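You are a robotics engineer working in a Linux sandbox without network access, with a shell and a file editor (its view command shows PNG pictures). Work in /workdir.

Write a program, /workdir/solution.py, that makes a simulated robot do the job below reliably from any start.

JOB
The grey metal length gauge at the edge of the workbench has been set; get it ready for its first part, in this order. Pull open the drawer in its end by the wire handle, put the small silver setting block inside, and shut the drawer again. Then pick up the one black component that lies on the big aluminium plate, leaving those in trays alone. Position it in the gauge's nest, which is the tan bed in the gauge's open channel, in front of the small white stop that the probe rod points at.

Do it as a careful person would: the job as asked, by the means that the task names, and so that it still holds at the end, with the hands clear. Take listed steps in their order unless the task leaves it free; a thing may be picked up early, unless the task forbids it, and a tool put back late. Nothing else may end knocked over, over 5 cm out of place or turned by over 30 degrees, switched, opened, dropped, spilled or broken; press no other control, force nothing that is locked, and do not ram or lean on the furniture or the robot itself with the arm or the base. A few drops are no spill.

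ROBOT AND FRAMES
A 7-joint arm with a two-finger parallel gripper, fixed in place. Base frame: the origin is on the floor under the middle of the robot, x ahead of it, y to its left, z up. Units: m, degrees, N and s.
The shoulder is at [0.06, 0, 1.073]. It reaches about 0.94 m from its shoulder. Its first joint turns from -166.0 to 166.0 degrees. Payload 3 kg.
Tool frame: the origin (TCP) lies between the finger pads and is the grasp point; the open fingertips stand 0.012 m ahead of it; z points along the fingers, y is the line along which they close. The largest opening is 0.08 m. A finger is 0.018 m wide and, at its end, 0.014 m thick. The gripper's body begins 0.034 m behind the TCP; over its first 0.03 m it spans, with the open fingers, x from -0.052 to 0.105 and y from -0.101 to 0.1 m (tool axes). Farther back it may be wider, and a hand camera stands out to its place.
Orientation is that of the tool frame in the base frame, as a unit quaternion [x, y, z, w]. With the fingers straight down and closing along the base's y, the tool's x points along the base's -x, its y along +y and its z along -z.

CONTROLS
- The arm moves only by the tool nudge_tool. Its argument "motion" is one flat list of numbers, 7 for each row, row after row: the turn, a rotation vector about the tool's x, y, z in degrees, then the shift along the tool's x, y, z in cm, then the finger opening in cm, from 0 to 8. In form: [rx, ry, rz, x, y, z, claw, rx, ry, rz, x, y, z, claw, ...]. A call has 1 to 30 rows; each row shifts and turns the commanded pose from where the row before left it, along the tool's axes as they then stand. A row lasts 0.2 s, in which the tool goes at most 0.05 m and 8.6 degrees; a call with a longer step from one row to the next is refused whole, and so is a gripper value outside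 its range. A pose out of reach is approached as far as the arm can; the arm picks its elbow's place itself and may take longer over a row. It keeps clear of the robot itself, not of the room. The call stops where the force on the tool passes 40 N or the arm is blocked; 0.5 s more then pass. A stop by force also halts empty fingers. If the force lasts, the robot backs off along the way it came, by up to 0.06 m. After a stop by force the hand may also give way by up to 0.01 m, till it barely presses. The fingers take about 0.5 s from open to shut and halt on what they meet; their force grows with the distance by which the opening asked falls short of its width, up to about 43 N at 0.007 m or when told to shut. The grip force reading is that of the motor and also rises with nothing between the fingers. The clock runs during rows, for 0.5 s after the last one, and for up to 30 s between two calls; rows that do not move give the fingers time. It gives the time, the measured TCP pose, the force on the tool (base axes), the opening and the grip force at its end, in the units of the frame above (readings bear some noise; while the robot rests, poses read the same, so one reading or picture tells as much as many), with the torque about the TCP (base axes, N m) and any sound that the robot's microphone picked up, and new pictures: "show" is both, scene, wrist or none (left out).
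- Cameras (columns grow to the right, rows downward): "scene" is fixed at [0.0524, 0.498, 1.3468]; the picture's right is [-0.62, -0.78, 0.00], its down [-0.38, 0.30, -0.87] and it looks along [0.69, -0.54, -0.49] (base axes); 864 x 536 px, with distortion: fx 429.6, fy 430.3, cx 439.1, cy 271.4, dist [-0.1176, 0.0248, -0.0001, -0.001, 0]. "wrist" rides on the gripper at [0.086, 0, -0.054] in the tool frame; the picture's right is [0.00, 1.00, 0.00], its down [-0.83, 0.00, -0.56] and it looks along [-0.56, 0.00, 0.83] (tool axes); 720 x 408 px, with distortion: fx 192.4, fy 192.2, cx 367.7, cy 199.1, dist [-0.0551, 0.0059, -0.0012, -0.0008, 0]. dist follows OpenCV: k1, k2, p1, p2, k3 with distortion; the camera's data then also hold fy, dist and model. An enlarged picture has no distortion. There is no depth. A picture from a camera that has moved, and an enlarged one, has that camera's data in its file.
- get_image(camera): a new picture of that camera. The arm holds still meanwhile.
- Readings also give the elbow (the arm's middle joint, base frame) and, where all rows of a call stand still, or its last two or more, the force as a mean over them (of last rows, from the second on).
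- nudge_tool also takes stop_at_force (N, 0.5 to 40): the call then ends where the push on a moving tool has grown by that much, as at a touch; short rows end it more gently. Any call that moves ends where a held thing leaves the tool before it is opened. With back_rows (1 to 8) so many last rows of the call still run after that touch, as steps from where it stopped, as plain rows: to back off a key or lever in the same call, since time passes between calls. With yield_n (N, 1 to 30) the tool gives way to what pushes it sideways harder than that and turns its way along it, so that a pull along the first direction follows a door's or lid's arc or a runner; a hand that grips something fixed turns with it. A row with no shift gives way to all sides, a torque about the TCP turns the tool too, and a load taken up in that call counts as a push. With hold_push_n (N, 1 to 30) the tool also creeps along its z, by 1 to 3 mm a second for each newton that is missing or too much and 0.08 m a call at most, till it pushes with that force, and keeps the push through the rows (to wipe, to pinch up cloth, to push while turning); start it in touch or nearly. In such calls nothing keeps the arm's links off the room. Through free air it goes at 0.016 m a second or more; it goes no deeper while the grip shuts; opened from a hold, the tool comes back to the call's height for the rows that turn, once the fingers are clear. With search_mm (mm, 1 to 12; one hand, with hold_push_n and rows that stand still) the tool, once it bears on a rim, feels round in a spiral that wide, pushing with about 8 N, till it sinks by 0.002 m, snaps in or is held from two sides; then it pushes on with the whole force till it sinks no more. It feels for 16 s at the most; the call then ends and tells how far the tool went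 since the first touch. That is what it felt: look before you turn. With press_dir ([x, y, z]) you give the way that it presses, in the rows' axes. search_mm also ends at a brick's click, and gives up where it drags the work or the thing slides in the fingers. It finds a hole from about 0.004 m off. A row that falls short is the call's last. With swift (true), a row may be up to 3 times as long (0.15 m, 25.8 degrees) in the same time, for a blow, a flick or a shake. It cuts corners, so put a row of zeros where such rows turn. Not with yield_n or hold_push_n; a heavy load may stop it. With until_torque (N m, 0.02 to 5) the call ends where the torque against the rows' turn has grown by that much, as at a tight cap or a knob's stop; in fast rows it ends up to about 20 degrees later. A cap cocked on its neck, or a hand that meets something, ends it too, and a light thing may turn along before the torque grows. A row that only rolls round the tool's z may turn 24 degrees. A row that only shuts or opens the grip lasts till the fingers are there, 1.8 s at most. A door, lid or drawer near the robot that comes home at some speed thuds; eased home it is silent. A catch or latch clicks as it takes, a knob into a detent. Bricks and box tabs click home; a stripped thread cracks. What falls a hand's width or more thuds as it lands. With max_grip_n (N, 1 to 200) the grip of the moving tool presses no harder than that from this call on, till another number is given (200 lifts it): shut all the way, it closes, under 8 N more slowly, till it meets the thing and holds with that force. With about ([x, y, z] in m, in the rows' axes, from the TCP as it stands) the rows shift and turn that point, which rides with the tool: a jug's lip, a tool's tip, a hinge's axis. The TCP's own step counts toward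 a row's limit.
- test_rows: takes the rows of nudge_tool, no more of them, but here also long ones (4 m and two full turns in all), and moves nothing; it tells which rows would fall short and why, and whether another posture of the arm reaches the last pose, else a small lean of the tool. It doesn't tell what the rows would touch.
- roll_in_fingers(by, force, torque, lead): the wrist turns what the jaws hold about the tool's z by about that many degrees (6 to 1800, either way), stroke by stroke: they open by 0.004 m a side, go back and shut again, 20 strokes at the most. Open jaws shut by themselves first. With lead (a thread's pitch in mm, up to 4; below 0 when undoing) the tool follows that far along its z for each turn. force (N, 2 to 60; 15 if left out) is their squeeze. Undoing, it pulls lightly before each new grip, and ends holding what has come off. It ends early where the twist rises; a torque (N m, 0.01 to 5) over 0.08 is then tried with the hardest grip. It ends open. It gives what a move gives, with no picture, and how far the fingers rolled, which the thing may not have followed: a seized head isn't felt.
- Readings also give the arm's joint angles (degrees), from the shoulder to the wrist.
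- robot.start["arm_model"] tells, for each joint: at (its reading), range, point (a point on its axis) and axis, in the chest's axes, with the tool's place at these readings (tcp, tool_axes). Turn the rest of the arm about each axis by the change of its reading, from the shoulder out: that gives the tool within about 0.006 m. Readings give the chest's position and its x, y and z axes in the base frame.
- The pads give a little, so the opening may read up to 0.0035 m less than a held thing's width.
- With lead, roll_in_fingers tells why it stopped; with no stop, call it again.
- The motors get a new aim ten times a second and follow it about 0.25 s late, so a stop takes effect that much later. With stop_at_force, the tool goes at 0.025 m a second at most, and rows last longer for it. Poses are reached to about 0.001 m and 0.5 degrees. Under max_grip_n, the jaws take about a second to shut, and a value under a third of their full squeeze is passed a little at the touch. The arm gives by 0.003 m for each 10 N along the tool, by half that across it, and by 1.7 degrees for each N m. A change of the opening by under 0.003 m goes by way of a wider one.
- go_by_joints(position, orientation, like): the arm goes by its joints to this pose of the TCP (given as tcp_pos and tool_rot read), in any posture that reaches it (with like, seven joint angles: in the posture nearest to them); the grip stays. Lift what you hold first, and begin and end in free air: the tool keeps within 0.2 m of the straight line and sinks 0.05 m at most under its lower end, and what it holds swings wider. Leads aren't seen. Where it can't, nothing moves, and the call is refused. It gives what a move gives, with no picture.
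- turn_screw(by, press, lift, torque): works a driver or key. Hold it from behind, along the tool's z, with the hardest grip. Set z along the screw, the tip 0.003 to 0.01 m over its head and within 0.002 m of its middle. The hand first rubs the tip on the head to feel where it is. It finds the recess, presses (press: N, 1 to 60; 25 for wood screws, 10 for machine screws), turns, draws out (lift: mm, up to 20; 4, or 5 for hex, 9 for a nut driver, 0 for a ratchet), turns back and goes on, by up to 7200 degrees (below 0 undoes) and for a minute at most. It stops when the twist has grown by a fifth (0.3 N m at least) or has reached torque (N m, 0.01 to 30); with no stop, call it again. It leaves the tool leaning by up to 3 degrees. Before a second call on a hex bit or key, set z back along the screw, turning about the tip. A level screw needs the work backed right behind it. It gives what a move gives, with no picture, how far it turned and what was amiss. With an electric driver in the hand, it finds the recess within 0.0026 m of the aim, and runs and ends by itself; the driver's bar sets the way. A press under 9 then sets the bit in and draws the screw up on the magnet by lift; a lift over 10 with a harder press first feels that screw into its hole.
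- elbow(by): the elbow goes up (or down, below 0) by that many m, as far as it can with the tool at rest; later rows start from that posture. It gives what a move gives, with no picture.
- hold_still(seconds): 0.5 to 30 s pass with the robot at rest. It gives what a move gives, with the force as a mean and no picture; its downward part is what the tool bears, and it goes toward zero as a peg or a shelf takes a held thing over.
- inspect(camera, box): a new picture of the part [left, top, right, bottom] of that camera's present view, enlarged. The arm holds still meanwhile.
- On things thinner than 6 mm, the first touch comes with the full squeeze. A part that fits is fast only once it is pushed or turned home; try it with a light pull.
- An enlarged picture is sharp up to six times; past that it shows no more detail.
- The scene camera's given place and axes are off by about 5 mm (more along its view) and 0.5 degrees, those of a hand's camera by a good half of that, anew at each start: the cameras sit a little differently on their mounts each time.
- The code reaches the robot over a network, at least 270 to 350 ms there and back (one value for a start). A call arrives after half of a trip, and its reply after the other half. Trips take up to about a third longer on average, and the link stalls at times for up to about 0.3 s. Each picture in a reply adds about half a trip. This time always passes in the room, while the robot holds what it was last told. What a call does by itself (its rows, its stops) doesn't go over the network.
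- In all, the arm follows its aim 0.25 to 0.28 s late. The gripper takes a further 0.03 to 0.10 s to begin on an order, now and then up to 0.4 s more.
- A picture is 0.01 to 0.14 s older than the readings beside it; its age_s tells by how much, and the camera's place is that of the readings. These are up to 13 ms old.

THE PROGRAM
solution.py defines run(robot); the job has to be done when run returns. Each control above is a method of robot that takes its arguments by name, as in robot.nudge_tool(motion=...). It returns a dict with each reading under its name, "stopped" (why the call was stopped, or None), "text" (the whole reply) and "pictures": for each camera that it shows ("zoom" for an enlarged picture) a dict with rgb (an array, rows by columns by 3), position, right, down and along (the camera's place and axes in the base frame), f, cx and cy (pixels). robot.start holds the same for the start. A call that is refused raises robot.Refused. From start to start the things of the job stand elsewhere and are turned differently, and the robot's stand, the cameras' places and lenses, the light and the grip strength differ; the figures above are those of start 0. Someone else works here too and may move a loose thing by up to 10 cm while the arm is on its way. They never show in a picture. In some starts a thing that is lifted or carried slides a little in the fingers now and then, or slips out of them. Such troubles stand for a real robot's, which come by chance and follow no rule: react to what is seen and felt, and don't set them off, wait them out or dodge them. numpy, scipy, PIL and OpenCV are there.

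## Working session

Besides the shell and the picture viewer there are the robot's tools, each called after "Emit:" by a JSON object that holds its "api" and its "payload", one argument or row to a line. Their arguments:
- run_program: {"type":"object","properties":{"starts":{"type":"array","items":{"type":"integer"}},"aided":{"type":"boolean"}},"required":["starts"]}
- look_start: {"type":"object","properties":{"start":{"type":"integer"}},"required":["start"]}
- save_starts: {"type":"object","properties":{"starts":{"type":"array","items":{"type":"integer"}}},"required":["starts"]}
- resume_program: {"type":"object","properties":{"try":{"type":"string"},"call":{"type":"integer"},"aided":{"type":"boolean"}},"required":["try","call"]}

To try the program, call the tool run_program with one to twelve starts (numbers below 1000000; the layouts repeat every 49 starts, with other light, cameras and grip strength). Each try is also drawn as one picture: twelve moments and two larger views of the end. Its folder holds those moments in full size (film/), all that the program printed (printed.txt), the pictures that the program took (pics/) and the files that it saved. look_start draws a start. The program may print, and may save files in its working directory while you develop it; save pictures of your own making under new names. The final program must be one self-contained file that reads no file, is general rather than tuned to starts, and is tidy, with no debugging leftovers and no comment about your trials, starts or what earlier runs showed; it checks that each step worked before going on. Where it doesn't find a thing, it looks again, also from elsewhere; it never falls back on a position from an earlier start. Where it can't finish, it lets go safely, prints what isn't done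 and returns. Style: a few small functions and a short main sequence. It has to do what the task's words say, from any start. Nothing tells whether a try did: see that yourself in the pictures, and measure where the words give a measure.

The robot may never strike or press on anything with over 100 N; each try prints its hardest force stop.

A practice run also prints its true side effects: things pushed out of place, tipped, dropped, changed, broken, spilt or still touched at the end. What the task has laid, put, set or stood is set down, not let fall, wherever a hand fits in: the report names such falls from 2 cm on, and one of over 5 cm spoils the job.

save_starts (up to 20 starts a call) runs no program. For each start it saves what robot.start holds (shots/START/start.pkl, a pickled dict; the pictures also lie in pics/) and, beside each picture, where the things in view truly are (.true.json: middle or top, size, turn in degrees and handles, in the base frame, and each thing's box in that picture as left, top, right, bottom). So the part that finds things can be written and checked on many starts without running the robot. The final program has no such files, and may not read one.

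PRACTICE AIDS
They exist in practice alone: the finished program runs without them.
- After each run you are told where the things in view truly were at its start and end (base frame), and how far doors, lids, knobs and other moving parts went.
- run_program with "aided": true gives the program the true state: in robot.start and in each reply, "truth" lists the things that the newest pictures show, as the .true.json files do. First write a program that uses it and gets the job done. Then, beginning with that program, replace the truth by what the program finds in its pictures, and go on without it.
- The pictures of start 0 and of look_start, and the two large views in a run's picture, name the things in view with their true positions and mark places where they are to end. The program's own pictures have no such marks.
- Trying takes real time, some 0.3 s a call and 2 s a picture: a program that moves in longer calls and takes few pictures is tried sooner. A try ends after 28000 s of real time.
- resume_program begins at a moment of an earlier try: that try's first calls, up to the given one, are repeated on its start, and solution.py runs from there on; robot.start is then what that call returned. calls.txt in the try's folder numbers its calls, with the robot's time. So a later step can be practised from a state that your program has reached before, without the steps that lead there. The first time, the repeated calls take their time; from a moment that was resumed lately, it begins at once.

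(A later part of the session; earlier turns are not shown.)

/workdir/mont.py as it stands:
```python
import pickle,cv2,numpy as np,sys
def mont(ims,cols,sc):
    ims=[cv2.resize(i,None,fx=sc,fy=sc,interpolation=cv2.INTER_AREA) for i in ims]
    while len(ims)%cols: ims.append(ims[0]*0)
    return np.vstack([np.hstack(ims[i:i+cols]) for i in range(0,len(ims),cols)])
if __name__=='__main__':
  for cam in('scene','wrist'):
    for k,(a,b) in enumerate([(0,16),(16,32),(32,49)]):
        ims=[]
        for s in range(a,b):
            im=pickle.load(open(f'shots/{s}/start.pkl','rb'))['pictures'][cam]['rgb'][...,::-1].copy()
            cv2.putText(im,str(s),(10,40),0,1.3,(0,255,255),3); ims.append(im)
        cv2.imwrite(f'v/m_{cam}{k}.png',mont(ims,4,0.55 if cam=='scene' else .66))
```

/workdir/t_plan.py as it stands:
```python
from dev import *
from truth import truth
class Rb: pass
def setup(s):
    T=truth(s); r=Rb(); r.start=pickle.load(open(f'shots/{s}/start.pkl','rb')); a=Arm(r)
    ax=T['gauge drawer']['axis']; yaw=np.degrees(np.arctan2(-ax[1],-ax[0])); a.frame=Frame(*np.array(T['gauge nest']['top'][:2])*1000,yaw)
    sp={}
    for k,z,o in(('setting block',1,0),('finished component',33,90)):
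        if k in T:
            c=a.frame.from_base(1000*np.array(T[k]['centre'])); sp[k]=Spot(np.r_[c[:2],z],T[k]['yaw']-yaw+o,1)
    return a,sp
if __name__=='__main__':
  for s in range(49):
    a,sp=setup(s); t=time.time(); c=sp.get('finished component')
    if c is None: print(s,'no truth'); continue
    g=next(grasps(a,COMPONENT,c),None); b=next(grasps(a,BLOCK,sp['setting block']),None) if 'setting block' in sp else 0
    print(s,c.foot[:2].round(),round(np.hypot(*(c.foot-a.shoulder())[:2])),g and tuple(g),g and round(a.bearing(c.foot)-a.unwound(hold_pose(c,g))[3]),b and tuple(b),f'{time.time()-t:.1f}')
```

View /workdir/v/extra37b.png

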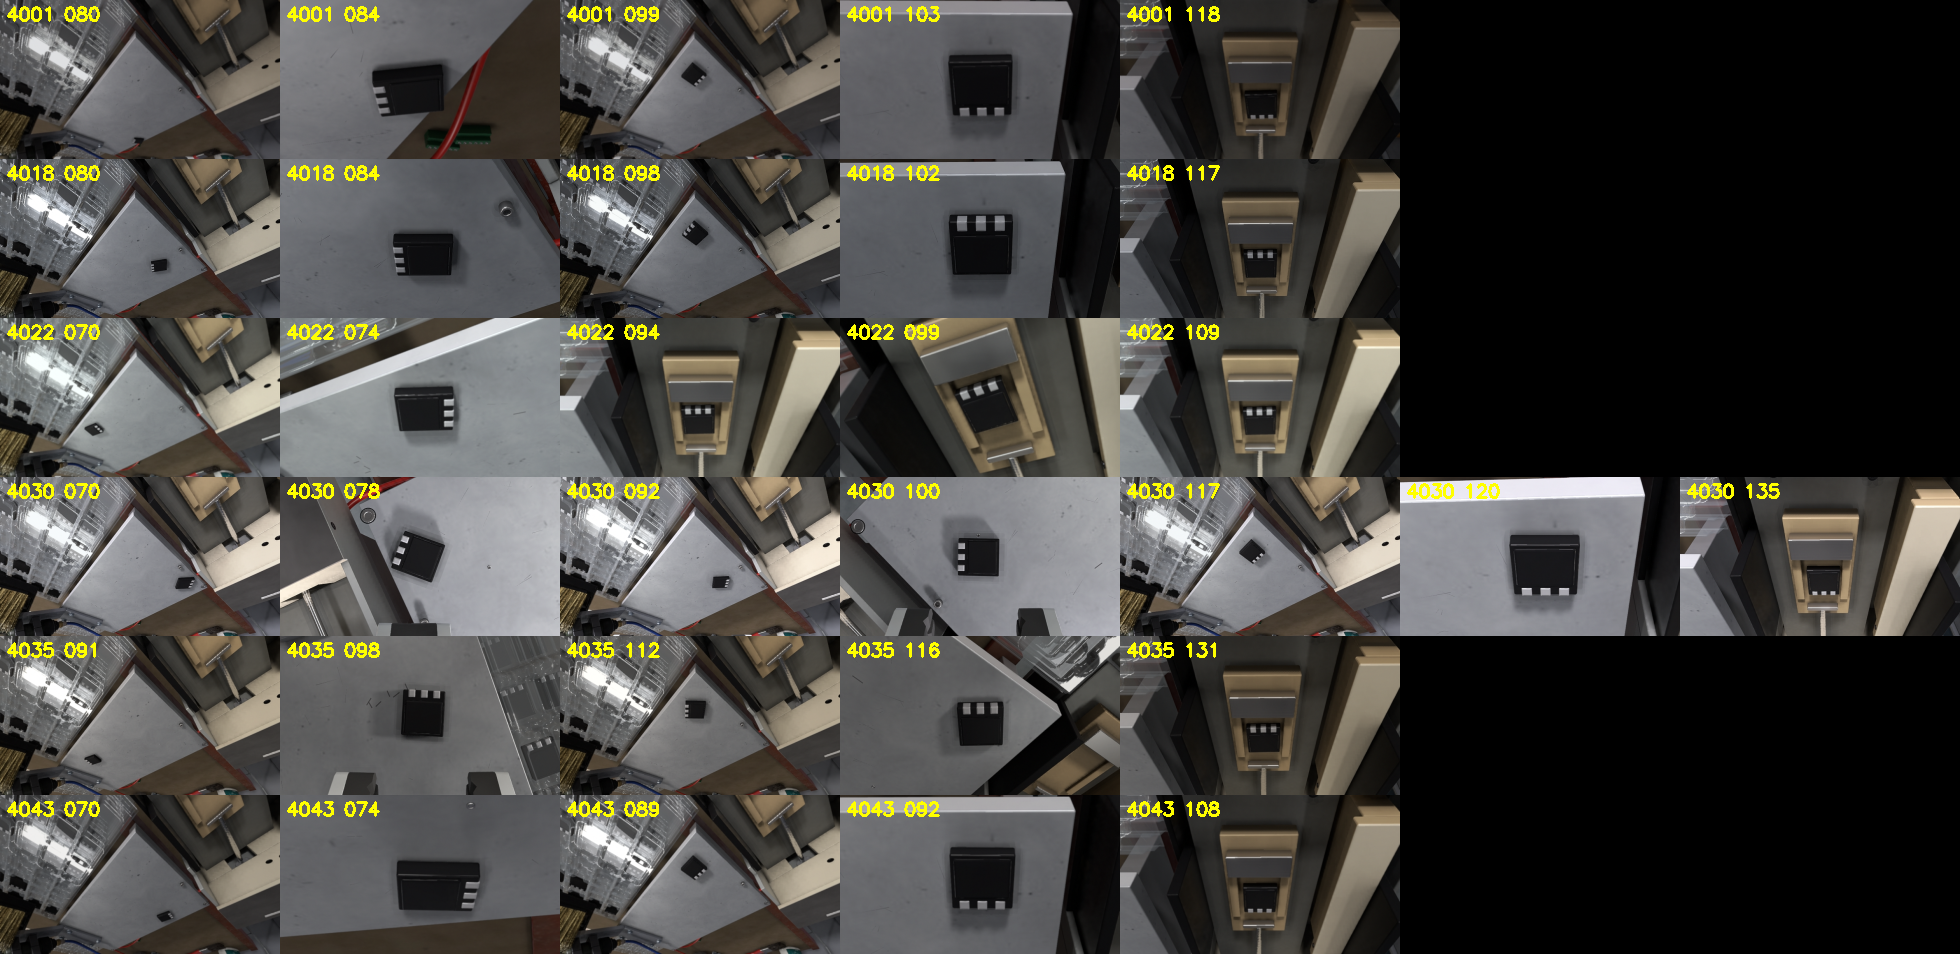

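Emit:
{"api": "run_program", "payload": {
  "starts": [5000,5004,5008,5012,5017,5021,5025,5029,5032,5036,5040,5044]
}}

```text
start 5000: the program ran to its end; ended at 180 s after 86 calls; force stops 0; side effects: none; picture: runs/038_start5000/film.png
truly, at the start (base frame, m): gauge drawer middle [0.591, 0.263, 0.79], slid to 0.0 (shut 0.0, open 0.15); setting block middle [0.518, 0.246, 0.837], turned -60.0 degrees; finished component middle [0.87, 0.269, 0.868], turned -130.0 degrees; gauge nest top [0.746, 0.385, 0.832], turned 45.0 degrees; steel rod middle [0.676, 0.343, 0.836], turned 45.0 degrees; finished component middle [0.693, 0.205, 0.824], turned 45.0 degrees; finished component middle [0.693, 0.204, 0.807], turned 45.0 degrees; finished component middle [0.7, 0.151, 0.824], turned 44.0 degrees; finished component middle [0.716, 0.228, 0.807], turned 46.0 degrees; finished component middle [0.724, 0.174, 0.824], turned 46.0 degrees; thin air tube middle [0.67, 0.464, 0.821]; finished component middle [0.747, 0.197, 0.824], turned 44.0 degrees; finished component middle [0.731, 0.12, 0.824], turned 46.0 degrees
truly, at the end (base frame, m): gauge drawer middle [0.591, 0.263, 0.79], slid to -0.0 (shut 0.0, open 0.15); finished component middle [0.746, 0.385, 0.835], turned 135.0 degrees; gauge nest top [0.746, 0.385, 0.832], turned 45.0 degrees; steel rod middle [0.676, 0.343, 0.836], turned 45.0 degrees; gauge probe middle [0.803, 0.443, 0.836], slid to -0.0 (shut 0.0, open 0.036); thin air tube middle [0.67, 0.464, 0.821]; long nylon shim middle [0.877, 0.512, 0.902], turned 45.0 degrees; finished component middle [0.771, 0.221, 0.824], turned 45.0 degrees; finished component middle [0.793, 0.244, 0.807], turned 44.0 degrees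; finished component middle [0.716, 0.228, 0.807], turned 46.0 degrees; finished component middle [0.693, 0.205, 0.824], turned 45.0 degrees; finished component middle [0.747, 0.197, 0.824], turned 44.0 degrees; finished component middle [0.824, 0.213, 0.824], turned 46.0 degrees; finished component middle [0.693, 0.204, 0.807], turned 45.0 degrees; finished component middle [0.724, 0.174, 0.824], turned 46.0 degrees; blister tray middle [0.793, 0.153, 0.839], turned 45.0 degrees
truly, parts that move: gauge drawer slides from 0 (shut) to 150 (open) mm: 0 at the start, 0 to 132.7 on the way, -0 at the end; reset button slides from 0 (shut) to 4 (open) mm: -0 at the start, -0 to -0 on the way, -0 at the end; gauge button slides from 0 (shut) to 4 (open) mm: -0 at the start, -0 to -0 on the way, -0 at the end; nip button slides from 0 (shut) to 4 (open) mm: -0 at the start, -0 to -0 on the way, -0 at the end; bench power switch turns from 0 (shut) to 90 (open) degrees: 90 at the start, 90 to 90 on the way, 90 at the end; gauge probe slides from 0 (shut) to 36 (open) mm: -0 at the start, -0 to -0 on the way, -0 at the end; second far bristle tips slides from 0 (shut) to 28 (open) mm: -0 at the start, -0 to -0 on the way, -0 at the end; second far bristle tuft turns from 0 (shut) to 50 (open) degrees: -0 at the start, -0 to -0 on the way, -0 at the end

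start 5004: the program ran to its end; ended at 165 s after 83 calls; force stops 0; side effects: none; picture: runs/038_start5004/film.png
truly, at the start (base frame, m): gauge drawer middle [0.231, 0.504, 0.79], slid to 0.0 (shut 0.0, open 0.15); setting block middle [0.25, 0.452, 0.837], turned -96.0 degrees; finished component middle [0.464, 0.735, 0.868], turned -14.0 degrees; gauge nest top [0.255, 0.7, 0.832], turned 90.0 degrees; steel rod middle [0.235, 0.621, 0.836], turned 90.0 degrees; thin air tube middle [0.145, 0.702, 0.821]; finished component middle [0.345, 0.535, 0.824], turned 90.0 degrees; finished component middle [0.345, 0.535, 0.807], turned 90.0 degrees; finished component middle [0.345, 0.568, 0.807], turned 91.0 degrees; finished component middle [0.388, 0.502, 0.824], turned 89.0 degrees; finished component middle [0.388, 0.535, 0.824], turned 91.0 degrees; finished component middle [0.388, 0.568, 0.824], turned 89.0 degrees; finished component middle [0.389, 0.601, 0.824], turned 90.0 degrees; finished component middle [0.431, 0.502, 0.824], turned 91.0 degrees; finished component middle [0.431, 0.535, 0.824], turned 88.0 degrees; gauge probe middle [0.255, 0.781, 0.836], slid to -0.0 (shut 0.0, open 0.036)
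truly, at the end (base frame, m): gauge drawer middle [0.231, 0.504, 0.79], slid to -0.0 (shut 0.0, open 0.15); finished component middle [0.253, 0.696, 0.835], turned 2.0 degrees; gauge nest top [0.255, 0.7, 0.832], turned 90.0 degrees; steel rod middle [0.235, 0.621, 0.836], turned 90.0 degrees; gauge probe middle [0.255, 0.781, 0.836], slid to -0.0 (shut 0.0, open 0.036); thin air tube middle [0.145, 0.702, 0.821]; long nylon shim middle [0.257, 0.883, 0.902], turned 90.0 degrees; finished component middle [0.389, 0.601, 0.824], turned 90.0 degrees; finished component middle [0.388, 0.634, 0.807], turned 89.0 degrees; finished component middle [0.345, 0.568, 0.807], turned 91.0 degrees; finished component middle [0.345, 0.535, 0.824], turned 90.0 degrees; finished component middle [0.388, 0.568, 0.824], turned 89.0 degrees; finished component middle [0.432, 0.634, 0.824], turned 91.0 degrees; finished component middle [0.345, 0.535, 0.807], turned 90.0 degrees; finished component middle [0.388, 0.535, 0.824], turned 91.0 degrees; blister tray middle [0.452, 0.569, 0.839], turned 90.0 degrees
truly, parts that move: gauge drawer slides from 0 (shut) to 150 (open) mm: 0 at the start, 0 to 130.1 on the way, -0 at the end; gauge probe slides from 0 (shut) to 36 (open) mm: -0 at the start, -0 to -0 on the way, -0 at the end; reset button slides from 0 (shut) to 4 (open) mm: -0 at the start, -0 to -0 on the way, -0 at the end; gauge button slides from 0 (shut) to 4 (open) mm: -0 at the start, -0 to -0 on the way, -0 at the end; nip button slides from 0 (shut) to 4 (open) mm: -0 at the start, -0 to -0 on the way, -0 at the end; bench power switch turns from 0 (shut) to 90 (open) degrees: 90 at the start, 90 to 90 on the way, 90 at the end; second far bristle tips slides from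 0 (shut) to 28 (open) mm: -0 at the start, -0 to -0 on the way, -0 at the end; far nipper jaw turns from 0 (shut) to 7 (open) degrees: 7 at the start, 7 to 7 on the way, 7 at the end

start 5008: the program ran to its end; ended at 205 s after 103 calls; force stops 0; side effects: none; picture: runs/038_start5008/film.png
truly, at the start (base frame, m): gauge drawer middle [0.604, -0.181, 0.79], slid to 0.0 (shut 0.0, open 0.15); setting block middle [0.542, -0.128, 0.837], turned 47.0 degrees; finished component middle [0.888, -0.337, 0.868], turned -143.0 degrees; gauge nest top [0.8, -0.205, 0.832], turned 0.0 degrees; gauge button middle [0.317, -0.417, 0.837], slid to -0.0 (shut 0.0, open 0.004); reset button middle [0.366, -0.417, 0.837], slid to -0.0 (shut 0.0, open 0.004); nip button middle [0.267, -0.417, 0.837], slid to -0.0 (shut 0.0, open 0.004); bench power switch middle [0.214, -0.417, 0.84], turned to 90.0 degrees (shut 0.0, open 90.0); finished component middle [0.602, -0.338, 0.824], turned -1.0 degrees; finished component middle [0.602, -0.381, 0.824], turned 1.0 degrees; finished component middle [0.603, -0.424, 0.841], turned -1.0 degrees; raw component middle [0.413, -0.53, 0.787], turned 3.0 degrees; raw component middle [0.465, -0.52, 0.787], turned 0.0 degrees; finished component middle [0.635, -0.296, 0.824], turned 0.0 degrees; finished component middle [0.635, -0.339, 0.824], turned 1.0 degrees; finished component middle [0.603, -0.467, 0.841], turned 0.0 degrees
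truly, at the end (base frame, m): gauge drawer middle [0.604, -0.181, 0.79], slid to -0.0 (shut 0.0, open 0.15); finished component middle [0.8, -0.205, 0.835], turned -89.0 degrees; gauge nest top [0.8, -0.205, 0.832], turned 0.0 degrees; steel rod middle [0.721, -0.186, 0.836], turned 0.0 degrees; gauge probe middle [0.881, -0.205, 0.836], slid to -0.0 (shut 0.0, open 0.036); thin air tube middle [0.802, -0.096, 0.821]; long nylon shim middle [0.983, -0.208, 0.902], turned 0.0 degrees; finished component middle [0.701, -0.339, 0.824], turned 0.0 degrees; finished component middle [0.734, -0.338, 0.807], turned -1.0 degrees; finished component middle [0.668, -0.296, 0.807], turned 1.0 degrees; finished component middle [0.635, -0.296, 0.824], turned 0.0 degrees; finished component middle [0.668, -0.339, 0.824], turned -1.0 degrees; finished component middle [0.734, -0.382, 0.824], turned 1.0 degrees; finished component middle [0.635, -0.339, 0.824], turned 1.0 degrees; blister tray middle [0.668, -0.402, 0.839], turned 0.0 degrees; finished component middle [0.602, -0.338, 0.824], turned -1.0 degrees
truly, parts that move: gauge drawer slides from 0 (shut) to 150 (open) mm: 0 at the start, 0 to 129.4 on the way, -0 at the end; gauge button slides from 0 (shut) to 4 (open) mm: -0 at the start, -0 to -0 on the way, -0 at the end; reset button slides from 0 (shut) to 4 (open) mm: -0 at the start, -0 to -0 on the way, -0 at the end; nip button slides from 0 (shut) to 4 (open) mm: -0 at the start, -0 to -0 on the way, -0 at the end; bench power switch turns from 0 (shut) to 90 (open) degrees: 90 at the start, 90 to 90 on the way, 90 at the end; gauge probe slides from 0 (shut) to 36 (open) mm: -0 at the start, -0 to -0 on the way, -0 at the end; second far bristle tips slides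 from 0 (shut) to 28 (open) mm: -0 at the start, -0 to -0 on the way, -0 at the end

start 5012: the program ran to its end; ended at 216 s after 102 calls; force stops 0; side effects: none; picture: runs/038_start5012/film.png
truly, at the start (base frame, m): gauge drawer middle [0.181, 0.554, 0.79], slid to 0.0 (shut 0.0, open 0.15); setting block middle [0.184, 0.498, 0.837], turned -63.0 degrees; gauge drawer tray top [0.181, 0.54, 0.778], turned 90.0 degrees; finished component middle [0.455, 0.758, 0.868], turned 57.0 degrees; gauge nest top [0.205, 0.75, 0.832], turned 90.0 degrees; gauge button middle [0.417, 0.267, 0.837], slid to -0.0 (shut 0.0, open 0.004); nip button middle [0.417, 0.217, 0.837], slid to -0.0 (shut 0.0, open 0.004); reset button middle [0.417, 0.316, 0.837], slid to -0.0 (shut 0.0, open 0.004); bench power switch middle [0.417, 0.164, 0.84], turned to 90.0 degrees (shut 0.0, open 90.0); raw component middle [0.53, 0.363, 0.787], turned 93.0 degrees; ink pad middle [0.54, 0.205, 0.788], turned 90.0 degrees; raw component middle [0.52, 0.415, 0.787], turned 90.0 degrees; raw component middle [0.582, 0.363, 0.787], turned 97.0 degrees; parts tray middle [0.55, 0.415, 0.786], turned 90.0 degrees; finished component middle [0.424, 0.553, 0.841], turned 89.0 degrees; parts scale tare button middle [0.536, 0.055, 0.799], slid to -0.0 (shut 0.0, open 0.002)
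truly, at the end (base frame, m): gauge drawer middle [0.181, 0.554, 0.79], slid to -0.0 (shut 0.0, open 0.15); finished component middle [0.204, 0.75, 0.835], turned 0.0 degrees; gauge nest top [0.205, 0.75, 0.832], turned 90.0 degrees; steel rod middle [0.185, 0.671, 0.836], turned 90.0 degrees; gauge probe middle [0.205, 0.831, 0.836], slid to -0.0 (shut 0.0, open 0.036); thin air tube middle [0.095, 0.752, 0.821]; long nylon shim middle [0.207, 0.933, 0.902], turned 90.0 degrees; finished component middle [0.339, 0.651, 0.824], turned 90.0 degrees; finished component middle [0.338, 0.684, 0.807], turned 89.0 degrees; finished component middle [0.295, 0.618, 0.807], turned 91.0 degrees; finished component middle [0.338, 0.618, 0.824], turned 89.0 degrees; finished component middle [0.382, 0.684, 0.824], turned 91.0 degrees; blister tray middle [0.402, 0.619, 0.839], turned 90.0 degrees; blister tray middle [0.403, 0.618, 0.822], turned 90.0 degrees; finished component middle [0.424, 0.684, 0.807], turned 91.0 degrees; blister tray middle [0.403, 0.618, 0.805], turned 90.0 degrees
truly, parts that move: gauge drawer slides from 0 (shut) to 150 (open) mm: 0 at the start, 0 to 129.6 on the way, -0 at the end; gauge button slides from 0 (shut) to 4 (open) mm: -0 at the start, -0 to -0 on the way, -0 at the end; nip button slides from 0 (shut) to 4 (open) mm: -0 at the start, -0 to -0 on the way, -0 at the end; reset button slides from 0 (shut) to 4 (open) mm: -0 at the start, -0 to -0 on the way, -0 at the end; bench power switch turns from 0 (shut) to 90 (open) degrees: 90 at the start, 90 to 90 on the way, 90 at the end; parts scale tare button slides from 0 (shut) to 2 (open) mm: -0 at the start, -0 to -0 on the way, -0 at the end; gauge probe slides from 0 (shut) to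 36 (open) mm: -0 at the start, -0 to -0 on the way, -0 at the end; second far bristle tips slides from 0 (shut) to 28 (open) mm: -0 at the start, -0 to -0 on the way, -0 at the end

start 5017: the program ran to its end; ended at 173 s after 88 calls; force stops 0; side effects: none; picture: runs/038_start5017/film.png
truly, at the start (base frame, m): gauge drawer middle [0.231, 0.554, 0.79], slid to 0.0 (shut 0.0, open 0.15); setting block middle [0.225, 0.62, 0.837], turned 87.0 degrees; gauge drawer tray top [0.231, 0.54, 0.778], turned 90.0 degrees; finished component middle [0.389, 0.737, 0.868], turned -56.0 degrees; gauge nest top [0.255, 0.75, 0.832], turned 90.0 degrees; gauge button middle [0.467, 0.267, 0.837], slid to -0.0 (shut 0.0, open 0.004); reset button middle [0.467, 0.316, 0.837], slid to -0.0 (shut 0.0, open 0.004); nip button middle [0.467, 0.217, 0.837], slid to -0.0 (shut 0.0, open 0.004); bench power switch middle [0.467, 0.164, 0.84], turned to 90.0 degrees (shut 0.0, open 90.0); raw component middle [0.58, 0.363, 0.787], turned 93.0 degrees; ink pad middle [0.59, 0.205, 0.788], turned 90.0 degrees; raw component middle [0.57, 0.415, 0.787], turned 90.0 degrees; finished component middle [0.474, 0.553, 0.841], turned 89.0 degrees; finished component middle [0.388, 0.552, 0.824], turned 89.0 degrees; finished component middle [0.431, 0.552, 0.824], turned 91.0 degrees; finished component middle [0.517, 0.553, 0.841], turned 90.0 degrees
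truly, at the end (base frame, m): gauge drawer middle [0.231, 0.554, 0.79], slid to -0.0 (shut 0.0, open 0.15); finished component middle [0.256, 0.751, 0.835], turned 1.0 degrees; gauge nest top [0.255, 0.75, 0.832], turned 90.0 degrees; steel rod middle [0.235, 0.671, 0.836], turned 90.0 degrees; gauge probe middle [0.255, 0.831, 0.836], slid to -0.0 (shut 0.0, open 0.036); nylon shim middle [0.218, 0.909, 0.902], turned 90.0 degrees; thin air tube middle [0.146, 0.752, 0.821]; nylon shim middle [0.218, 0.919, 0.902], turned 90.0 degrees; long nylon shim middle [0.258, 0.933, 0.902], turned 90.0 degrees; finished component middle [0.389, 0.651, 0.824], turned 90.0 degrees; finished component middle [0.388, 0.684, 0.807], turned 89.0 degrees; finished component middle [0.346, 0.618, 0.807], turned 91.0 degrees; finished component middle [0.346, 0.585, 0.824], turned 90.0 degrees; finished component middle [0.389, 0.618, 0.824], turned 89.0 degrees; finished component middle [0.432, 0.684, 0.824], turned 91.0 degrees; finished component middle [0.346, 0.585, 0.807], turned 90.0 degrees
truly, parts that move: gauge drawer slides from 0 (shut) to 150 (open) mm: 0 at the start, 0 to 129.8 on the way, -0 at the end; gauge button slides from 0 (shut) to 4 (open) mm: -0 at the start, -0 to -0 on the way, -0 at the end; reset button slides from 0 (shut) to 4 (open) mm: -0 at the start, -0 to -0 on the way, -0 at the end; nip button slides from 0 (shut) to 4 (open) mm: -0 at the start, -0 to -0 on the way, -0 at the end; bench power switch turns from 0 (shut) to 90 (open) degrees: 90 at the start, 90 to 90 on the way, 90 at the end; gauge probe slides from 0 (shut) to 36 (open) mm: -0 at the start, -0 to -0 on the way, -0 at the end; second far bristle tips slides from 0 (shut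) to 28 (open) mm: -0 at the start, -0 to -0 on the way, -0 at the end; second far bristle tuft turns from 0 (shut) to 50 (open) degrees: -0 at the start, -0 to -0 on the way, -0 at the end

start 5021: the program ran to its end; ended at 147 s after 71 calls; force stops 0; side effects: none; picture: runs/038_start5021/film.png
truly, at the start (base frame, m): gauge drawer middle [0.131, 0.504, 0.79], slid to 0.0 (shut 0.0, open 0.15); setting block middle [0.164, 0.551, 0.837], turned -170.0 degrees; finished component middle [0.366, 0.775, 0.868], turned -73.0 degrees; gauge nest top [0.155, 0.7, 0.832], turned 90.0 degrees; steel rod middle [0.135, 0.621, 0.836], turned 90.0 degrees; thin air tube middle [0.046, 0.702, 0.821]; finished component middle [0.246, 0.535, 0.824], turned 90.0 degrees; finished component middle [0.246, 0.535, 0.807], turned 90.0 degrees; finished component middle [0.246, 0.568, 0.807], turned 91.0 degrees; finished component middle [0.289, 0.535, 0.824], turned 91.0 degrees; finished component middle [0.289, 0.568, 0.824], turned 89.0 degrees; finished component middle [0.288, 0.502, 0.824], turned 89.0 degrees; finished component middle [0.289, 0.601, 0.824], turned 90.0 degrees; gauge probe middle [0.155, 0.781, 0.836], slid to -0.0 (shut 0.0, open 0.036); finished component middle [0.288, 0.634, 0.807], turned 89.0 degrees; nylon shim middle [0.118, 0.859, 0.902], turned 90.0 degrees
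truly, at the end (base frame, m): gauge drawer middle [0.131, 0.504, 0.79], slid to -0.0 (shut 0.0, open 0.15); finished component middle [0.156, 0.697, 0.835], turned 1.0 degrees; gauge nest top [0.155, 0.7, 0.832], turned 90.0 degrees; steel rod middle [0.135, 0.621, 0.836], turned 90.0 degrees; gauge probe middle [0.155, 0.781, 0.836], slid to -0.0 (shut 0.0, open 0.036); thin air tube middle [0.046, 0.702, 0.821]; long nylon shim middle [0.158, 0.883, 0.902], turned 90.0 degrees; finished component middle [0.289, 0.601, 0.824], turned 90.0 degrees; finished component middle [0.288, 0.634, 0.807], turned 89.0 degrees; finished component middle [0.246, 0.568, 0.807], turned 91.0 degrees; finished component middle [0.246, 0.535, 0.824], turned 90.0 degrees; finished component middle [0.289, 0.568, 0.824], turned 89.0 degrees; finished component middle [0.332, 0.634, 0.824], turned 91.0 degrees; finished component middle [0.289, 0.535, 0.824], turned 91.0 degrees; blister tray middle [0.352, 0.568, 0.839], turned 90.0 degrees; finished component middle [0.288, 0.502, 0.824], turned 89.0 degrees
truly, parts that move: gauge drawer slides from 0 (shut) to 150 (open) mm: 0 at the start, 0 to 130.3 on the way, -0 at the end; gauge probe slides from 0 (shut) to 36 (open) mm: -0 at the start, -0 to -0 on the way, -0 at the end; reset button slides from 0 (shut) to 4 (open) mm: -0 at the start, -0 to -0 on the way, -0 at the end; gauge button slides from 0 (shut) to 4 (open) mm: -0 at the start, -0 to -0 on the way, -0 at the end; nip button slides from 0 (shut) to 4 (open) mm: -0 at the start, -0 to -0 on the way, -0 at the end; bench power switch turns from 0 (shut) to 90 (open) degrees: 90 at the start, 90 to 90 on the way, 90 at the end; second far bristle tips slides from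 0 (shut) to 28 (open) mm: -0 at the start, -0 to -0 on the way, -0 at the end; far nipper jaw turns from 0 (shut) to 7 (open) degrees: 7 at the start, 7 to 7 on the way, 7 at the end

start 5025: the program ran to its end; ended at 162 s after 79 calls; force stops 0; side effects: none; picture: runs/038_start5025/film.png
truly, at the start (base frame, m): gauge drawer middle [0.604, -0.181, 0.79], slid to 0.0 (shut 0.0, open 0.15); setting block middle [0.694, -0.124, 0.837], turned -105.0 degrees; finished component middle [0.849, -0.331, 0.868], turned -92.0 degrees; gauge nest top [0.8, -0.205, 0.832], turned 0.0 degrees
truly, at the end (base frame, m): gauge drawer middle [0.604, -0.181, 0.79], slid to -0.0 (shut 0.0, open 0.15); finished component middle [0.797, -0.203, 0.835], turned -90.0 degrees; gauge nest top [0.8, -0.205, 0.832], turned 0.0 degrees; steel rod middle [0.721, -0.186, 0.836], turned 0.0 degrees; gauge probe middle [0.881, -0.205, 0.836], slid to -0.0 (shut 0.0, open 0.036); thin air tube middle [0.802, -0.096, 0.821]; long nylon shim middle [0.983, -0.208, 0.902], turned 0.0 degrees; finished component middle [0.701, -0.339, 0.824], turned 0.0 degrees; finished component middle [0.734, -0.338, 0.807], turned -1.0 degrees; finished component middle [0.668, -0.296, 0.807], turned 1.0 degrees; finished component middle [0.635, -0.296, 0.824], turned 0.0 degrees; finished component middle [0.668, -0.339, 0.824], turned -1.0 degrees; finished component middle [0.734, -0.382, 0.824], turned 1.0 degrees; finished component middle [0.635, -0.296, 0.807], turned 0.0 degrees; finished component middle [0.635, -0.339, 0.824], turned 1.0 degrees; blister tray middle [0.668, -0.402, 0.839], turned 0.0 degrees
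truly, parts that move: gauge drawer slides from 0 (shut) to 150 (open) mm: 0 at the start, 0 to 130.7 on the way, -0 at the end; reset button slides from 0 (shut) to 4 (open) mm: -0 at the start, -0 to -0 on the way, -0 at the end; gauge button slides from 0 (shut) to 4 (open) mm: -0 at the start, -0 to -0 on the way, -0 at the end; nip button slides from 0 (shut) to 4 (open) mm: -0 at the start, -0 to -0 on the way, -0 at the end; bench power switch turns from 0 (shut) to 90 (open) degrees: 90 at the start, 90 to 90 on the way, 90 at the end; gauge probe slides from 0 (shut) to 36 (open) mm: -0 at the start, -0 to -0 on the way, -0 at the end; second far bristle tips slides from 0 (shut) to 28 (open) mm: -0 at the start, -0 to -0 on the way, -0 at the end; second far bristle tuft turns from 0 (shut) to 50 (open) degrees: -0 at the start, -0 to -0 on the way, -0 at the end

start 5029: the program ran to its end; ended at 177 s after 86 calls; force stops 0; side effects: none; picture: runs/038_start5029/film.png
truly, at the start (base frame, m): gauge drawer middle [0.263, -0.52, 0.79], slid to 0.0 (shut 0.0, open 0.15); setting block middle [0.33, -0.537, 0.837], turned 55.0 degrees; gauge drawer tray top [0.254, -0.51, 0.778], turned -45.0 degrees; finished component middle [0.241, -0.821, 0.868], turned -121.0 degrees; gauge nest top [0.386, -0.675, 0.832], turned -45.0 degrees
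truly, at the end (base frame, m): gauge drawer middle [0.263, -0.52, 0.79], slid to -0.0 (shut 0.0, open 0.15); finished component middle [0.385, -0.675, 0.835], turned -135.0 degrees; gauge nest top [0.386, -0.675, 0.832], turned -45.0 degrees; steel rod middle [0.344, -0.606, 0.836], turned -45.0 degrees; gauge probe middle [0.443, -0.733, 0.836], slid to -0.0 (shut 0.0, open 0.036); thin air tube middle [0.464, -0.599, 0.821]; long nylon shim middle [0.513, -0.806, 0.902], turned -45.0 degrees; finished component middle [0.221, -0.7, 0.824], turned -45.0 degrees; finished component middle [0.245, -0.723, 0.807], turned -46.0 degrees; finished component middle [0.228, -0.646, 0.807], turned -44.0 degrees; finished component middle [0.205, -0.623, 0.824], turned -45.0 degrees; finished component middle [0.198, -0.676, 0.824], turned -46.0 degrees; finished component middle [0.214, -0.753, 0.824], turned -44.0 degrees; finished component middle [0.205, -0.622, 0.807], turned -45.0 degrees; finished component middle [0.174, -0.653, 0.824], turned -44.0 degrees; blister tray middle [0.153, -0.722, 0.839], turned -45.0 degrees
truly, parts that move: gauge drawer slides from 0 (shut) to 150 (open) mm: 0 at the start, 0 to 129.5 on the way, -0 at the end; reset button slides from 0 (shut) to 4 (open) mm: -0 at the start, -0 to -0 on the way, -0 at the end; gauge button slides from 0 (shut) to 4 (open) mm: -0 at the start, -0 to -0 on the way, -0 at the end; nip button slides from 0 (shut) to 4 (open) mm: -0 at the start, -0 to -0 on the way, -0 at the end; bench power switch turns from 0 (shut) to 90 (open) degrees: 90 at the start, 90 to 90 on the way, 90 at the end; gauge probe slides from 0 (shut) to 36 (open) mm: -0 at the start, -0 to -0 on the way, -0 at the end; second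 far bristle tips slides from 0 (shut) to 28 (open) mm: -0 at the start, -0 to -0 on the way, -0 at the end; far nipper jaw turns from 0 (shut) to 7 (open) degrees: 7 at the start, 7 to 7 on the way, 7 at the end

start 5032: the program ran to its end; ended at 153 s after 71 calls; force stops 0; side effects: none; picture: runs/038_start5032/film.png
truly, at the start (base frame, m): gauge drawer middle [0.52, 0.193, 0.79], slid to 0.0 (shut 0.0, open 0.15); setting block middle [0.537, 0.26, 0.837], turned -164.0 degrees; finished component middle [0.843, 0.206, 0.868], turned 118.0 degrees; gauge nest top [0.675, 0.315, 0.832], turned 45.0 degrees; nip button middle [0.448, -0.212, 0.837], slid to -0.0 (shut 0.0, open 0.004); gauge button middle [0.484, -0.177, 0.837], slid to -0.0 (shut 0.0, open 0.004); bench power switch middle [0.411, -0.249, 0.84], turned to 90.0 degrees (shut 0.0, open 90.0); reset button middle [0.518, -0.142, 0.837], slid to -0.0 (shut 0.0, open 0.004); ink pad middle [0.527, -0.308, 0.788], turned 45.0 degrees; raw component middle [0.631, -0.189, 0.787], turned 48.0 degrees; parts scale tare button middle [0.418, -0.411, 0.799], slid to -0.0 (shut 0.0, open 0.002); raw component middle [0.661, -0.145, 0.787], turned 45.0 degrees; raw component middle [0.668, -0.226, 0.787], turned 52.0 degrees; parts scale middle [0.318, -0.389, 0.789], turned 45.0 degrees; parts tray middle [0.682, -0.166, 0.786], turned 45.0 degrees; raw component middle [0.705, -0.189, 0.787], turned 46.0 degrees
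truly, at the end (base frame, m): gauge drawer middle [0.52, 0.193, 0.79], slid to 0.0 (shut 0.0, open 0.15); finished component middle [0.676, 0.314, 0.835], turned 136.0 degrees; gauge nest top [0.675, 0.315, 0.832], turned 45.0 degrees; steel rod middle [0.606, 0.273, 0.836], turned 45.0 degrees; gauge probe middle [0.733, 0.372, 0.836], slid to -0.0 (shut 0.0, open 0.036); thin air tube middle [0.599, 0.393, 0.821]; long nylon shim middle [0.806, 0.442, 0.902], turned 45.0 degrees; finished component middle [0.7, 0.15, 0.824], turned 45.0 degrees; finished component middle [0.723, 0.174, 0.807], turned 44.0 degrees; finished component middle [0.646, 0.157, 0.807], turned 46.0 degrees; finished component middle [0.623, 0.134, 0.824], turned 45.0 degrees; finished component middle [0.676, 0.127, 0.824], turned 44.0 degrees; finished component middle [0.754, 0.143, 0.824], turned 46.0 degrees; finished component middle [0.622, 0.134, 0.807], turned 45.0 degrees; finished component middle [0.653, 0.103, 0.824], turned 46.0 degrees; blister tray middle [0.722, 0.082, 0.839], turned 45.0 degrees
truly, parts that move: gauge drawer slides from 0 (shut) to 150 (open) mm: 0 at the start, 0 to 129.1 on the way, 0 at the end; nip button slides from 0 (shut) to 4 (open) mm: -0 at the start, -0 to -0 on the way, -0 at the end; gauge button slides from 0 (shut) to 4 (open) mm: -0 at the start, -0 to -0 on the way, -0 at the end; bench power switch turns from 0 (shut) to 90 (open) degrees: 90 at the start, 90 to 90 on the way, 90 at the end; reset button slides from 0 (shut) to 4 (open) mm: -0 at the start, -0 to -0 on the way, -0 at the end; parts scale tare button slides from 0 (shut) to 2 (open) mm: -0 at the start, -0 to -0 on the way, -0 at the end; gauge probe slides from 0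 (shut) to 36 (open) mm: -0 at the start, -0 to -0 on the way, -0 at the end; second far bristle tips slides from 0 (shut) to 28 (open) mm: -0 at the start, -0 to -0 on the way, -0 at the end

start 5036: the program ran to its end; ended at 124 s after 60 calls; force stops 0; side effects: part loose was dragged, not carried; picture: runs/038_start5036/film.png
truly, at the start (base frame, m): gauge drawer middle [0.231, 0.504, 0.79], slid to 0.0 (shut 0.0, open 0.15); setting block middle [0.246, 0.48, 0.837], turned 132.0 degrees; finished component middle [0.5, 0.726, 0.868], turned -59.0 degrees; gauge nest top [0.255, 0.7, 0.832], turned 90.0 degrees; finished component middle [0.388, 0.502, 0.824], turned 89.0 degrees; finished component middle [0.345, 0.535, 0.824], turned 90.0 degrees; reset button middle [0.467, 0.266, 0.837], slid to -0.0 (shut 0.0, open 0.004); finished component middle [0.345, 0.535, 0.807], turned 90.0 degrees; finished component middle [0.388, 0.535, 0.824], turned 91.0 degrees; gauge button middle [0.467, 0.217, 0.837], slid to -0.0 (shut 0.0, open 0.004); finished component middle [0.431, 0.502, 0.824], turned 91.0 degrees; finished component middle [0.345, 0.568, 0.807], turned 91.0 degrees; finished component middle [0.474, 0.503, 0.841], turned 89.0 degrees; finished component middle [0.388, 0.568, 0.824], turned 89.0 degrees; steel rod middle [0.235, 0.621, 0.836], turned 90.0 degrees; finished component middle [0.431, 0.535, 0.824], turned 88.0 degrees
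truly, at the end (base frame, m): gauge drawer middle [0.231, 0.504, 0.79], slid to 0.0 (shut 0.0, open 0.15); finished component middle [0.549, 0.797, 0.868], turned -56.0 degrees; gauge nest top [0.255, 0.7, 0.832], turned 90.0 degrees; finished component middle [0.432, 0.634, 0.824], turned 91.0 degrees; finished component middle [0.389, 0.601, 0.824], turned 90.0 degrees; finished component middle [0.388, 0.634, 0.807], turned 89.0 degrees; finished component middle [0.388, 0.568, 0.824], turned 89.0 degrees; blister tray middle [0.452, 0.569, 0.839], turned 90.0 degrees; steel rod middle [0.235, 0.621, 0.836], turned 90.0 degrees; gauge probe middle [0.255, 0.781, 0.836], slid to -0.0 (shut 0.0, open 0.036); second far bristle tips middle [0.548, 0.581, 0.928], slid to -0.0 (shut 0.0, open 0.028); finished component middle [0.345, 0.568, 0.807], turned 91.0 degrees; finished component middle [0.474, 0.634, 0.807], turned 91.0 degrees; blister tray middle [0.453, 0.568, 0.822], turned 90.0 degrees; finished component middle [0.388, 0.535, 0.824], turned 91.0 degrees; second far bristle tuft middle [0.548, 0.581, 0.895], turned to -0.0 degrees (shut 0.0, open 50.0)
truly, parts that move: gauge drawer slides from 0 (shut) to 150 (open) mm: 0 at the start, 0 to 130.7 on the way, 0 at the end; reset button slides from 0 (shut) to 4 (open) mm: -0 at the start, -0 to -0 on the way, -0 at the end; gauge button slides from 0 (shut) to 4 (open) mm: -0 at the start, -0 to -0 on the way, -0 at the end; nip button slides from 0 (shut) to 4 (open) mm: -0 at the start, -0 to -0 on the way, -0 at the end; bench power switch turns from 0 (shut) to 90 (open) degrees: 90 at the start, 90 to 90 on the way, 90 at the end; gauge probe slides from 0 (shut) to 36 (open) mm: -0 at the start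, -0 to -0 on the way, -0 at the end; second far bristle tips slides from 0 (shut) to 28 (open) mm: -0 at the start, -0 to -0 on the way, -0 at the end; far nipper jaw turns from 0 (shut) to 7 (open) degrees: 7 at the start, 7 to 7 on the way, 7 at the end
Not done: put the component in the nest. Reason: the hand cannot get at the component.

start 5040: the program ran to its end; ended at 186 s after 92 calls; force stops 0; side effects: none; picture: runs/038_start5040/film.png
truly, at the start (base frame, m): gauge drawer middle [0.281, 0.554, 0.79], slid to 0.0 (shut 0.0, open 0.15); setting block middle [0.262, 0.528, 0.837], turned 95.0 degrees; gauge drawer tray top [0.281, 0.54, 0.778], turned 90.0 degrees; finished component middle [0.419, 0.786, 0.868], turned 97.0 degrees; gauge nest top [0.305, 0.75, 0.832], turned 90.0 degrees; bench power switch middle [0.517, 0.164, 0.84], turned to 90.0 degrees (shut 0.0, open 90.0); nip button middle [0.517, 0.217, 0.837], slid to -0.0 (shut 0.0, open 0.004); gauge button middle [0.517, 0.267, 0.837], slid to -0.0 (shut 0.0, open 0.004); reset button middle [0.517, 0.316, 0.837], slid to -0.0 (shut 0.0, open 0.004); parts scale middle [0.55, 0.0, 0.789], turned 90.0 degrees; parts scale tare button middle [0.636, 0.055, 0.799], slid to -0.0 (shut 0.0, open 0.002); ink pad middle [0.64, 0.205, 0.788], turned 90.0 degrees
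truly, at the end (base frame, m): gauge drawer middle [0.281, 0.554, 0.79], slid to -0.0 (shut 0.0, open 0.15); finished component middle [0.305, 0.75, 0.835], turned 1.0 degrees; gauge nest top [0.305, 0.75, 0.832], turned 90.0 degrees; steel rod middle [0.285, 0.671, 0.836], turned 90.0 degrees; gauge probe middle [0.305, 0.831, 0.836], slid to -0.0 (shut 0.0, open 0.036); nylon shim middle [0.268, 0.909, 0.902], turned 90.0 degrees; thin air tube middle [0.196, 0.752, 0.821]; nylon shim middle [0.268, 0.919, 0.902], turned 90.0 degrees; long nylon shim middle [0.308, 0.933, 0.902], turned 90.0 degrees; finished component middle [0.439, 0.651, 0.824], turned 90.0 degrees; finished component middle [0.438, 0.684, 0.807], turned 89.0 degrees; finished component middle [0.482, 0.684, 0.824], turned 91.0 degrees; blister tray middle [0.502, 0.618, 0.839], turned 90.0 degrees; blister tray middle [0.503, 0.618, 0.822], turned 90.0 degrees; finished component middle [0.524, 0.684, 0.807], turned 91.0 degrees; blister tray middle [0.503, 0.618, 0.805], turned 90.0 degrees
truly, parts that move: gauge drawer slides from 0 (shut) to 150 (open) mm: 0 at the start, 0 to 131.5 on the way, -0 at the end; bench power switch turns from 0 (shut) to 90 (open) degrees: 90 at the start, 90 to 90 on the way, 90 at the end; nip button slides from 0 (shut) to 4 (open) mm: -0 at the start, -0 to -0 on the way, -0 at the end; gauge button slides from 0 (shut) to 4 (open) mm: -0 at the start, -0 to -0 on the way, -0 at the end; reset button slides from 0 (shut) to 4 (open) mm: -0 at the start, -0 to -0 on the way, -0 at the end; parts scale tare button slides from 0 (shut) to 2 (open) mm: -0 at the start, -0 to -0 on the way, -0 at the end; gauge probe slides from 0 (shut) to 36 (open) mm: -0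 at the start, -0 to -0 on the way, -0 at the end; second far bristle tips slides from 0 (shut) to 28 (open) mm: -0 at the start, -0 to -0 on the way, -0 at the end

start 5044: the program ran to its end; ended at 180 s after 89 calls; force stops 0; side effects: none; picture: runs/038_start5044/film.png
truly, at the start (base frame, m): gauge drawer middle [0.228, -0.555, 0.79], slid to 0.0 (shut 0.0, open 0.15); setting block middle [0.188, -0.587, 0.837], turned 149.0 degrees; gauge drawer tray top [0.218, -0.545, 0.778], turned -45.0 degrees; finished component middle [0.274, -0.779, 0.868], turned -52.0 degrees; gauge nest top [0.35, -0.711, 0.832], turned -45.0 degrees; steel rod middle [0.308, -0.641, 0.836], turned -45.0 degrees; thin air tube middle [0.429, -0.634, 0.821]; finished component middle [0.169, -0.658, 0.824], turned -45.0 degrees
truly, at the end (base frame, m): gauge drawer middle [0.228, -0.555, 0.79], slid to -0.0 (shut 0.0, open 0.15); finished component middle [0.348, -0.71, 0.835], turned 45.0 degrees; gauge nest top [0.35, -0.711, 0.832], turned -45.0 degrees; steel rod middle [0.308, -0.641, 0.836], turned -45.0 degrees; gauge probe middle [0.407, -0.768, 0.836], slid to -0.0 (shut 0.0, open 0.036); thin air tube middle [0.429, -0.634, 0.821]; long nylon shim middle [0.477, -0.842, 0.902], turned -45.0 degrees; finished component middle [0.185, -0.735, 0.824], turned -45.0 degrees; finished component middle [0.209, -0.758, 0.807], turned -46.0 degrees; finished component middle [0.192, -0.681, 0.807], turned -44.0 degrees; finished component middle [0.169, -0.658, 0.824], turned -45.0 degrees; finished component middle [0.162, -0.712, 0.824], turned -46.0 degrees; finished component middle [0.178, -0.789, 0.824], turned -44.0 degrees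; finished component middle [0.169, -0.658, 0.807], turned -45.0 degrees; finished component middle [0.139, -0.688, 0.824], turned -44.0 degrees; blister tray middle [0.117, -0.757, 0.839], turned -45.0 degrees
truly, parts that move: gauge drawer slides from 0 (shut) to 150 (open) mm: 0 at the start, 0 to 132.4 on the way, -0 at the end; reset button slides from 0 (shut) to 4 (open) mm: -0 at the start, -0 to -0 on the way, -0 at the end; gauge button slides from 0 (shut) to 4 (open) mm: -0 at the start, -0 to -0 on the way, -0 at the end; nip button slides from 0 (shut) to 4 (open) mm: -0 at the start, -0 to -0 on the way, -0 at the end; bench power switch turns from 0 (shut) to 90 (open) degrees: 90 at the start, 90 to 90 on the way, 90 at the end; gauge probe slides from 0 (shut) to 36 (open) mm: -0 at the start, -0 to -0 on the way, -0 at the end; second far bristle tips slides from 0 (shut) to 28 (open) mm: -0 at the start, -0 to -0 on the way, -0 at the end
```

```bash
cd /workdir && tail -n 16 runs/038_start5036/calls.txt; ls runs/038_start5036/pics | grep png | tr '\n' ' '; python3 - <<'E'
import cv2,glob
from mont import mont
fs=sorted(glob.glob('runs/038_start5036/pics/*_zoom.png'))[7:]
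r=[]
for f in fs:
    im=cv2.resize(cv2.imread(f),(640,363),interpolation=cv2.INTER_AREA); cv2.putText(im,f[-12:-9],(6,20),0,.6,(0,255,255),2); r.append(im)
cv2.imwrite('v/f5036.png',mont(r,3,1))
E
cat t_hard.py t_drag2.py
```

```text
45 99.5 s nudge_tool
46 101.7 s nudge_tool
47 102.7 s nudge_tool
48 104.5 s nudge_tool
49 109.4 s nudge_tool
50 110.9 s nudge_tool
51 111.2 s inspect
52 112.8 s nudge_tool
53 115.0 s nudge_tool
54 115.3 s inspect
55 119.0 s nudge_tool
56 120.3 s nudge_tool
57 120.6 s inspect
58 122.2 s nudge_tool
59 123.8 s nudge_tool
60 124.2 s inspect
from t_plan import *
def margins(arm,pose,claw,level):
    R, shoulder = tool(pose), arm.shoulder()
    lj = np.radians(np.arange(-207, 118, 3))
    wrists = pose[:3] - R.apply(np.c_[-WRIST_ASIDE * np.cos(lj), WRIST_ASIDE * np.sin(lj), np.full(len(lj), WRIST_BACK)])
    spans = np.linalg.norm(wrists - shoulder, axis=1); k=spans.argmin()
    fingers = [(x, s * (claw / 2 + y), z) for s in (1, -1) for x in (-9, 0, 9) for y, z in ((0, 12), (7, 12), (14, 12), (15, -6), (21, -15), (26, -24))]
    if spans[k]>725: return 719.4-spans[k],-99,0
    body = np.r_[pose[:3] + R.apply(BODY), wrists[k] + grid(-30, 30, -30, 30, -55, 30).reshape(-1, 3)]
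    return 719.4-spans[k],min(clearance(body, OBSTACLES),clearance(pose[:3] + R.apply(fingers), OBSTACLES[OBSTACLES[:, 4] > level + 1])),np.degrees(lj[k])
if __name__=='__main__':
  for s in (5,12,15):
    a,sp=setup(s); c=sp['finished component']; az=a.bearing(c.foot); out=[]
    for h,p,r,sh in product(range(-180,180,5),[*range(-56,-20,2),*range(20,50,2)],(-6,-4,0,4,6),(0,6)):
        if np.cos(np.radians(h-az))*p<10: continue
        g=Grasp(0,h-c.yaw,p,r,sh); pose=moved(hold_pose(c,g),1.0*UP)
        m=margins(a,pose,40,33); out.append((min(m[0],m[1]),h,(h-c.yaw+45)%90-45,p,r,sh,*m))
    out=np.array(out); out=out[np.argsort(-out[:,0])]
    print(s,c.foot,'yaw',round(c.yaw)%180,'az',round(az))
    for sel in (out[:,3]>0, out[:,3]<0, (out[:,3]<0)&(out[:,5]==0)&(out[:,4]==0)): print(out[sel][:4])
from t_hard import *
for s in (5,12,15):
    a,sp=setup(s); c=sp['finished component']; az=a.bearing(c.foot); out=[]
    for h,p,r,sh,side in product(range(-180,180,5),[*range(-60,-20,3),*range(21,52,3)],(-8,-4,0,4,8),(0,7),(-6,0,6)):
        if np.cos(np.radians(h-az))*p<15: continue
        pose=hold_pose(Spot(c.foot+6*UP,h,1),Grasp(0,0,p,0,sh)); pose[5]=r
        pose=moved(pose,turn('z',h).apply([0,side,12*abs(np.sin(np.radians(r)))]))
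        m=margins(a,pose,0,33); out.append((min(m[0],m[1]),h,p,r,sh,side,*m))
    out=np.array(out); out=out[np.argsort(-out[:,0])]
    print(s,c.foot,'yaw',round(c.yaw)%180,'az',round(az))
    ok=(out[:,-1]<110)&(out[:,-1]>-200)
    for sel in (out[:,2]<0, ok&(out[:,2]>0), ok&(out[:,2]<0), ok&(out[:,3]==0)&(out[:,5]==0), ok&(out[:,3]==0)): print(out[sel][:2])
```

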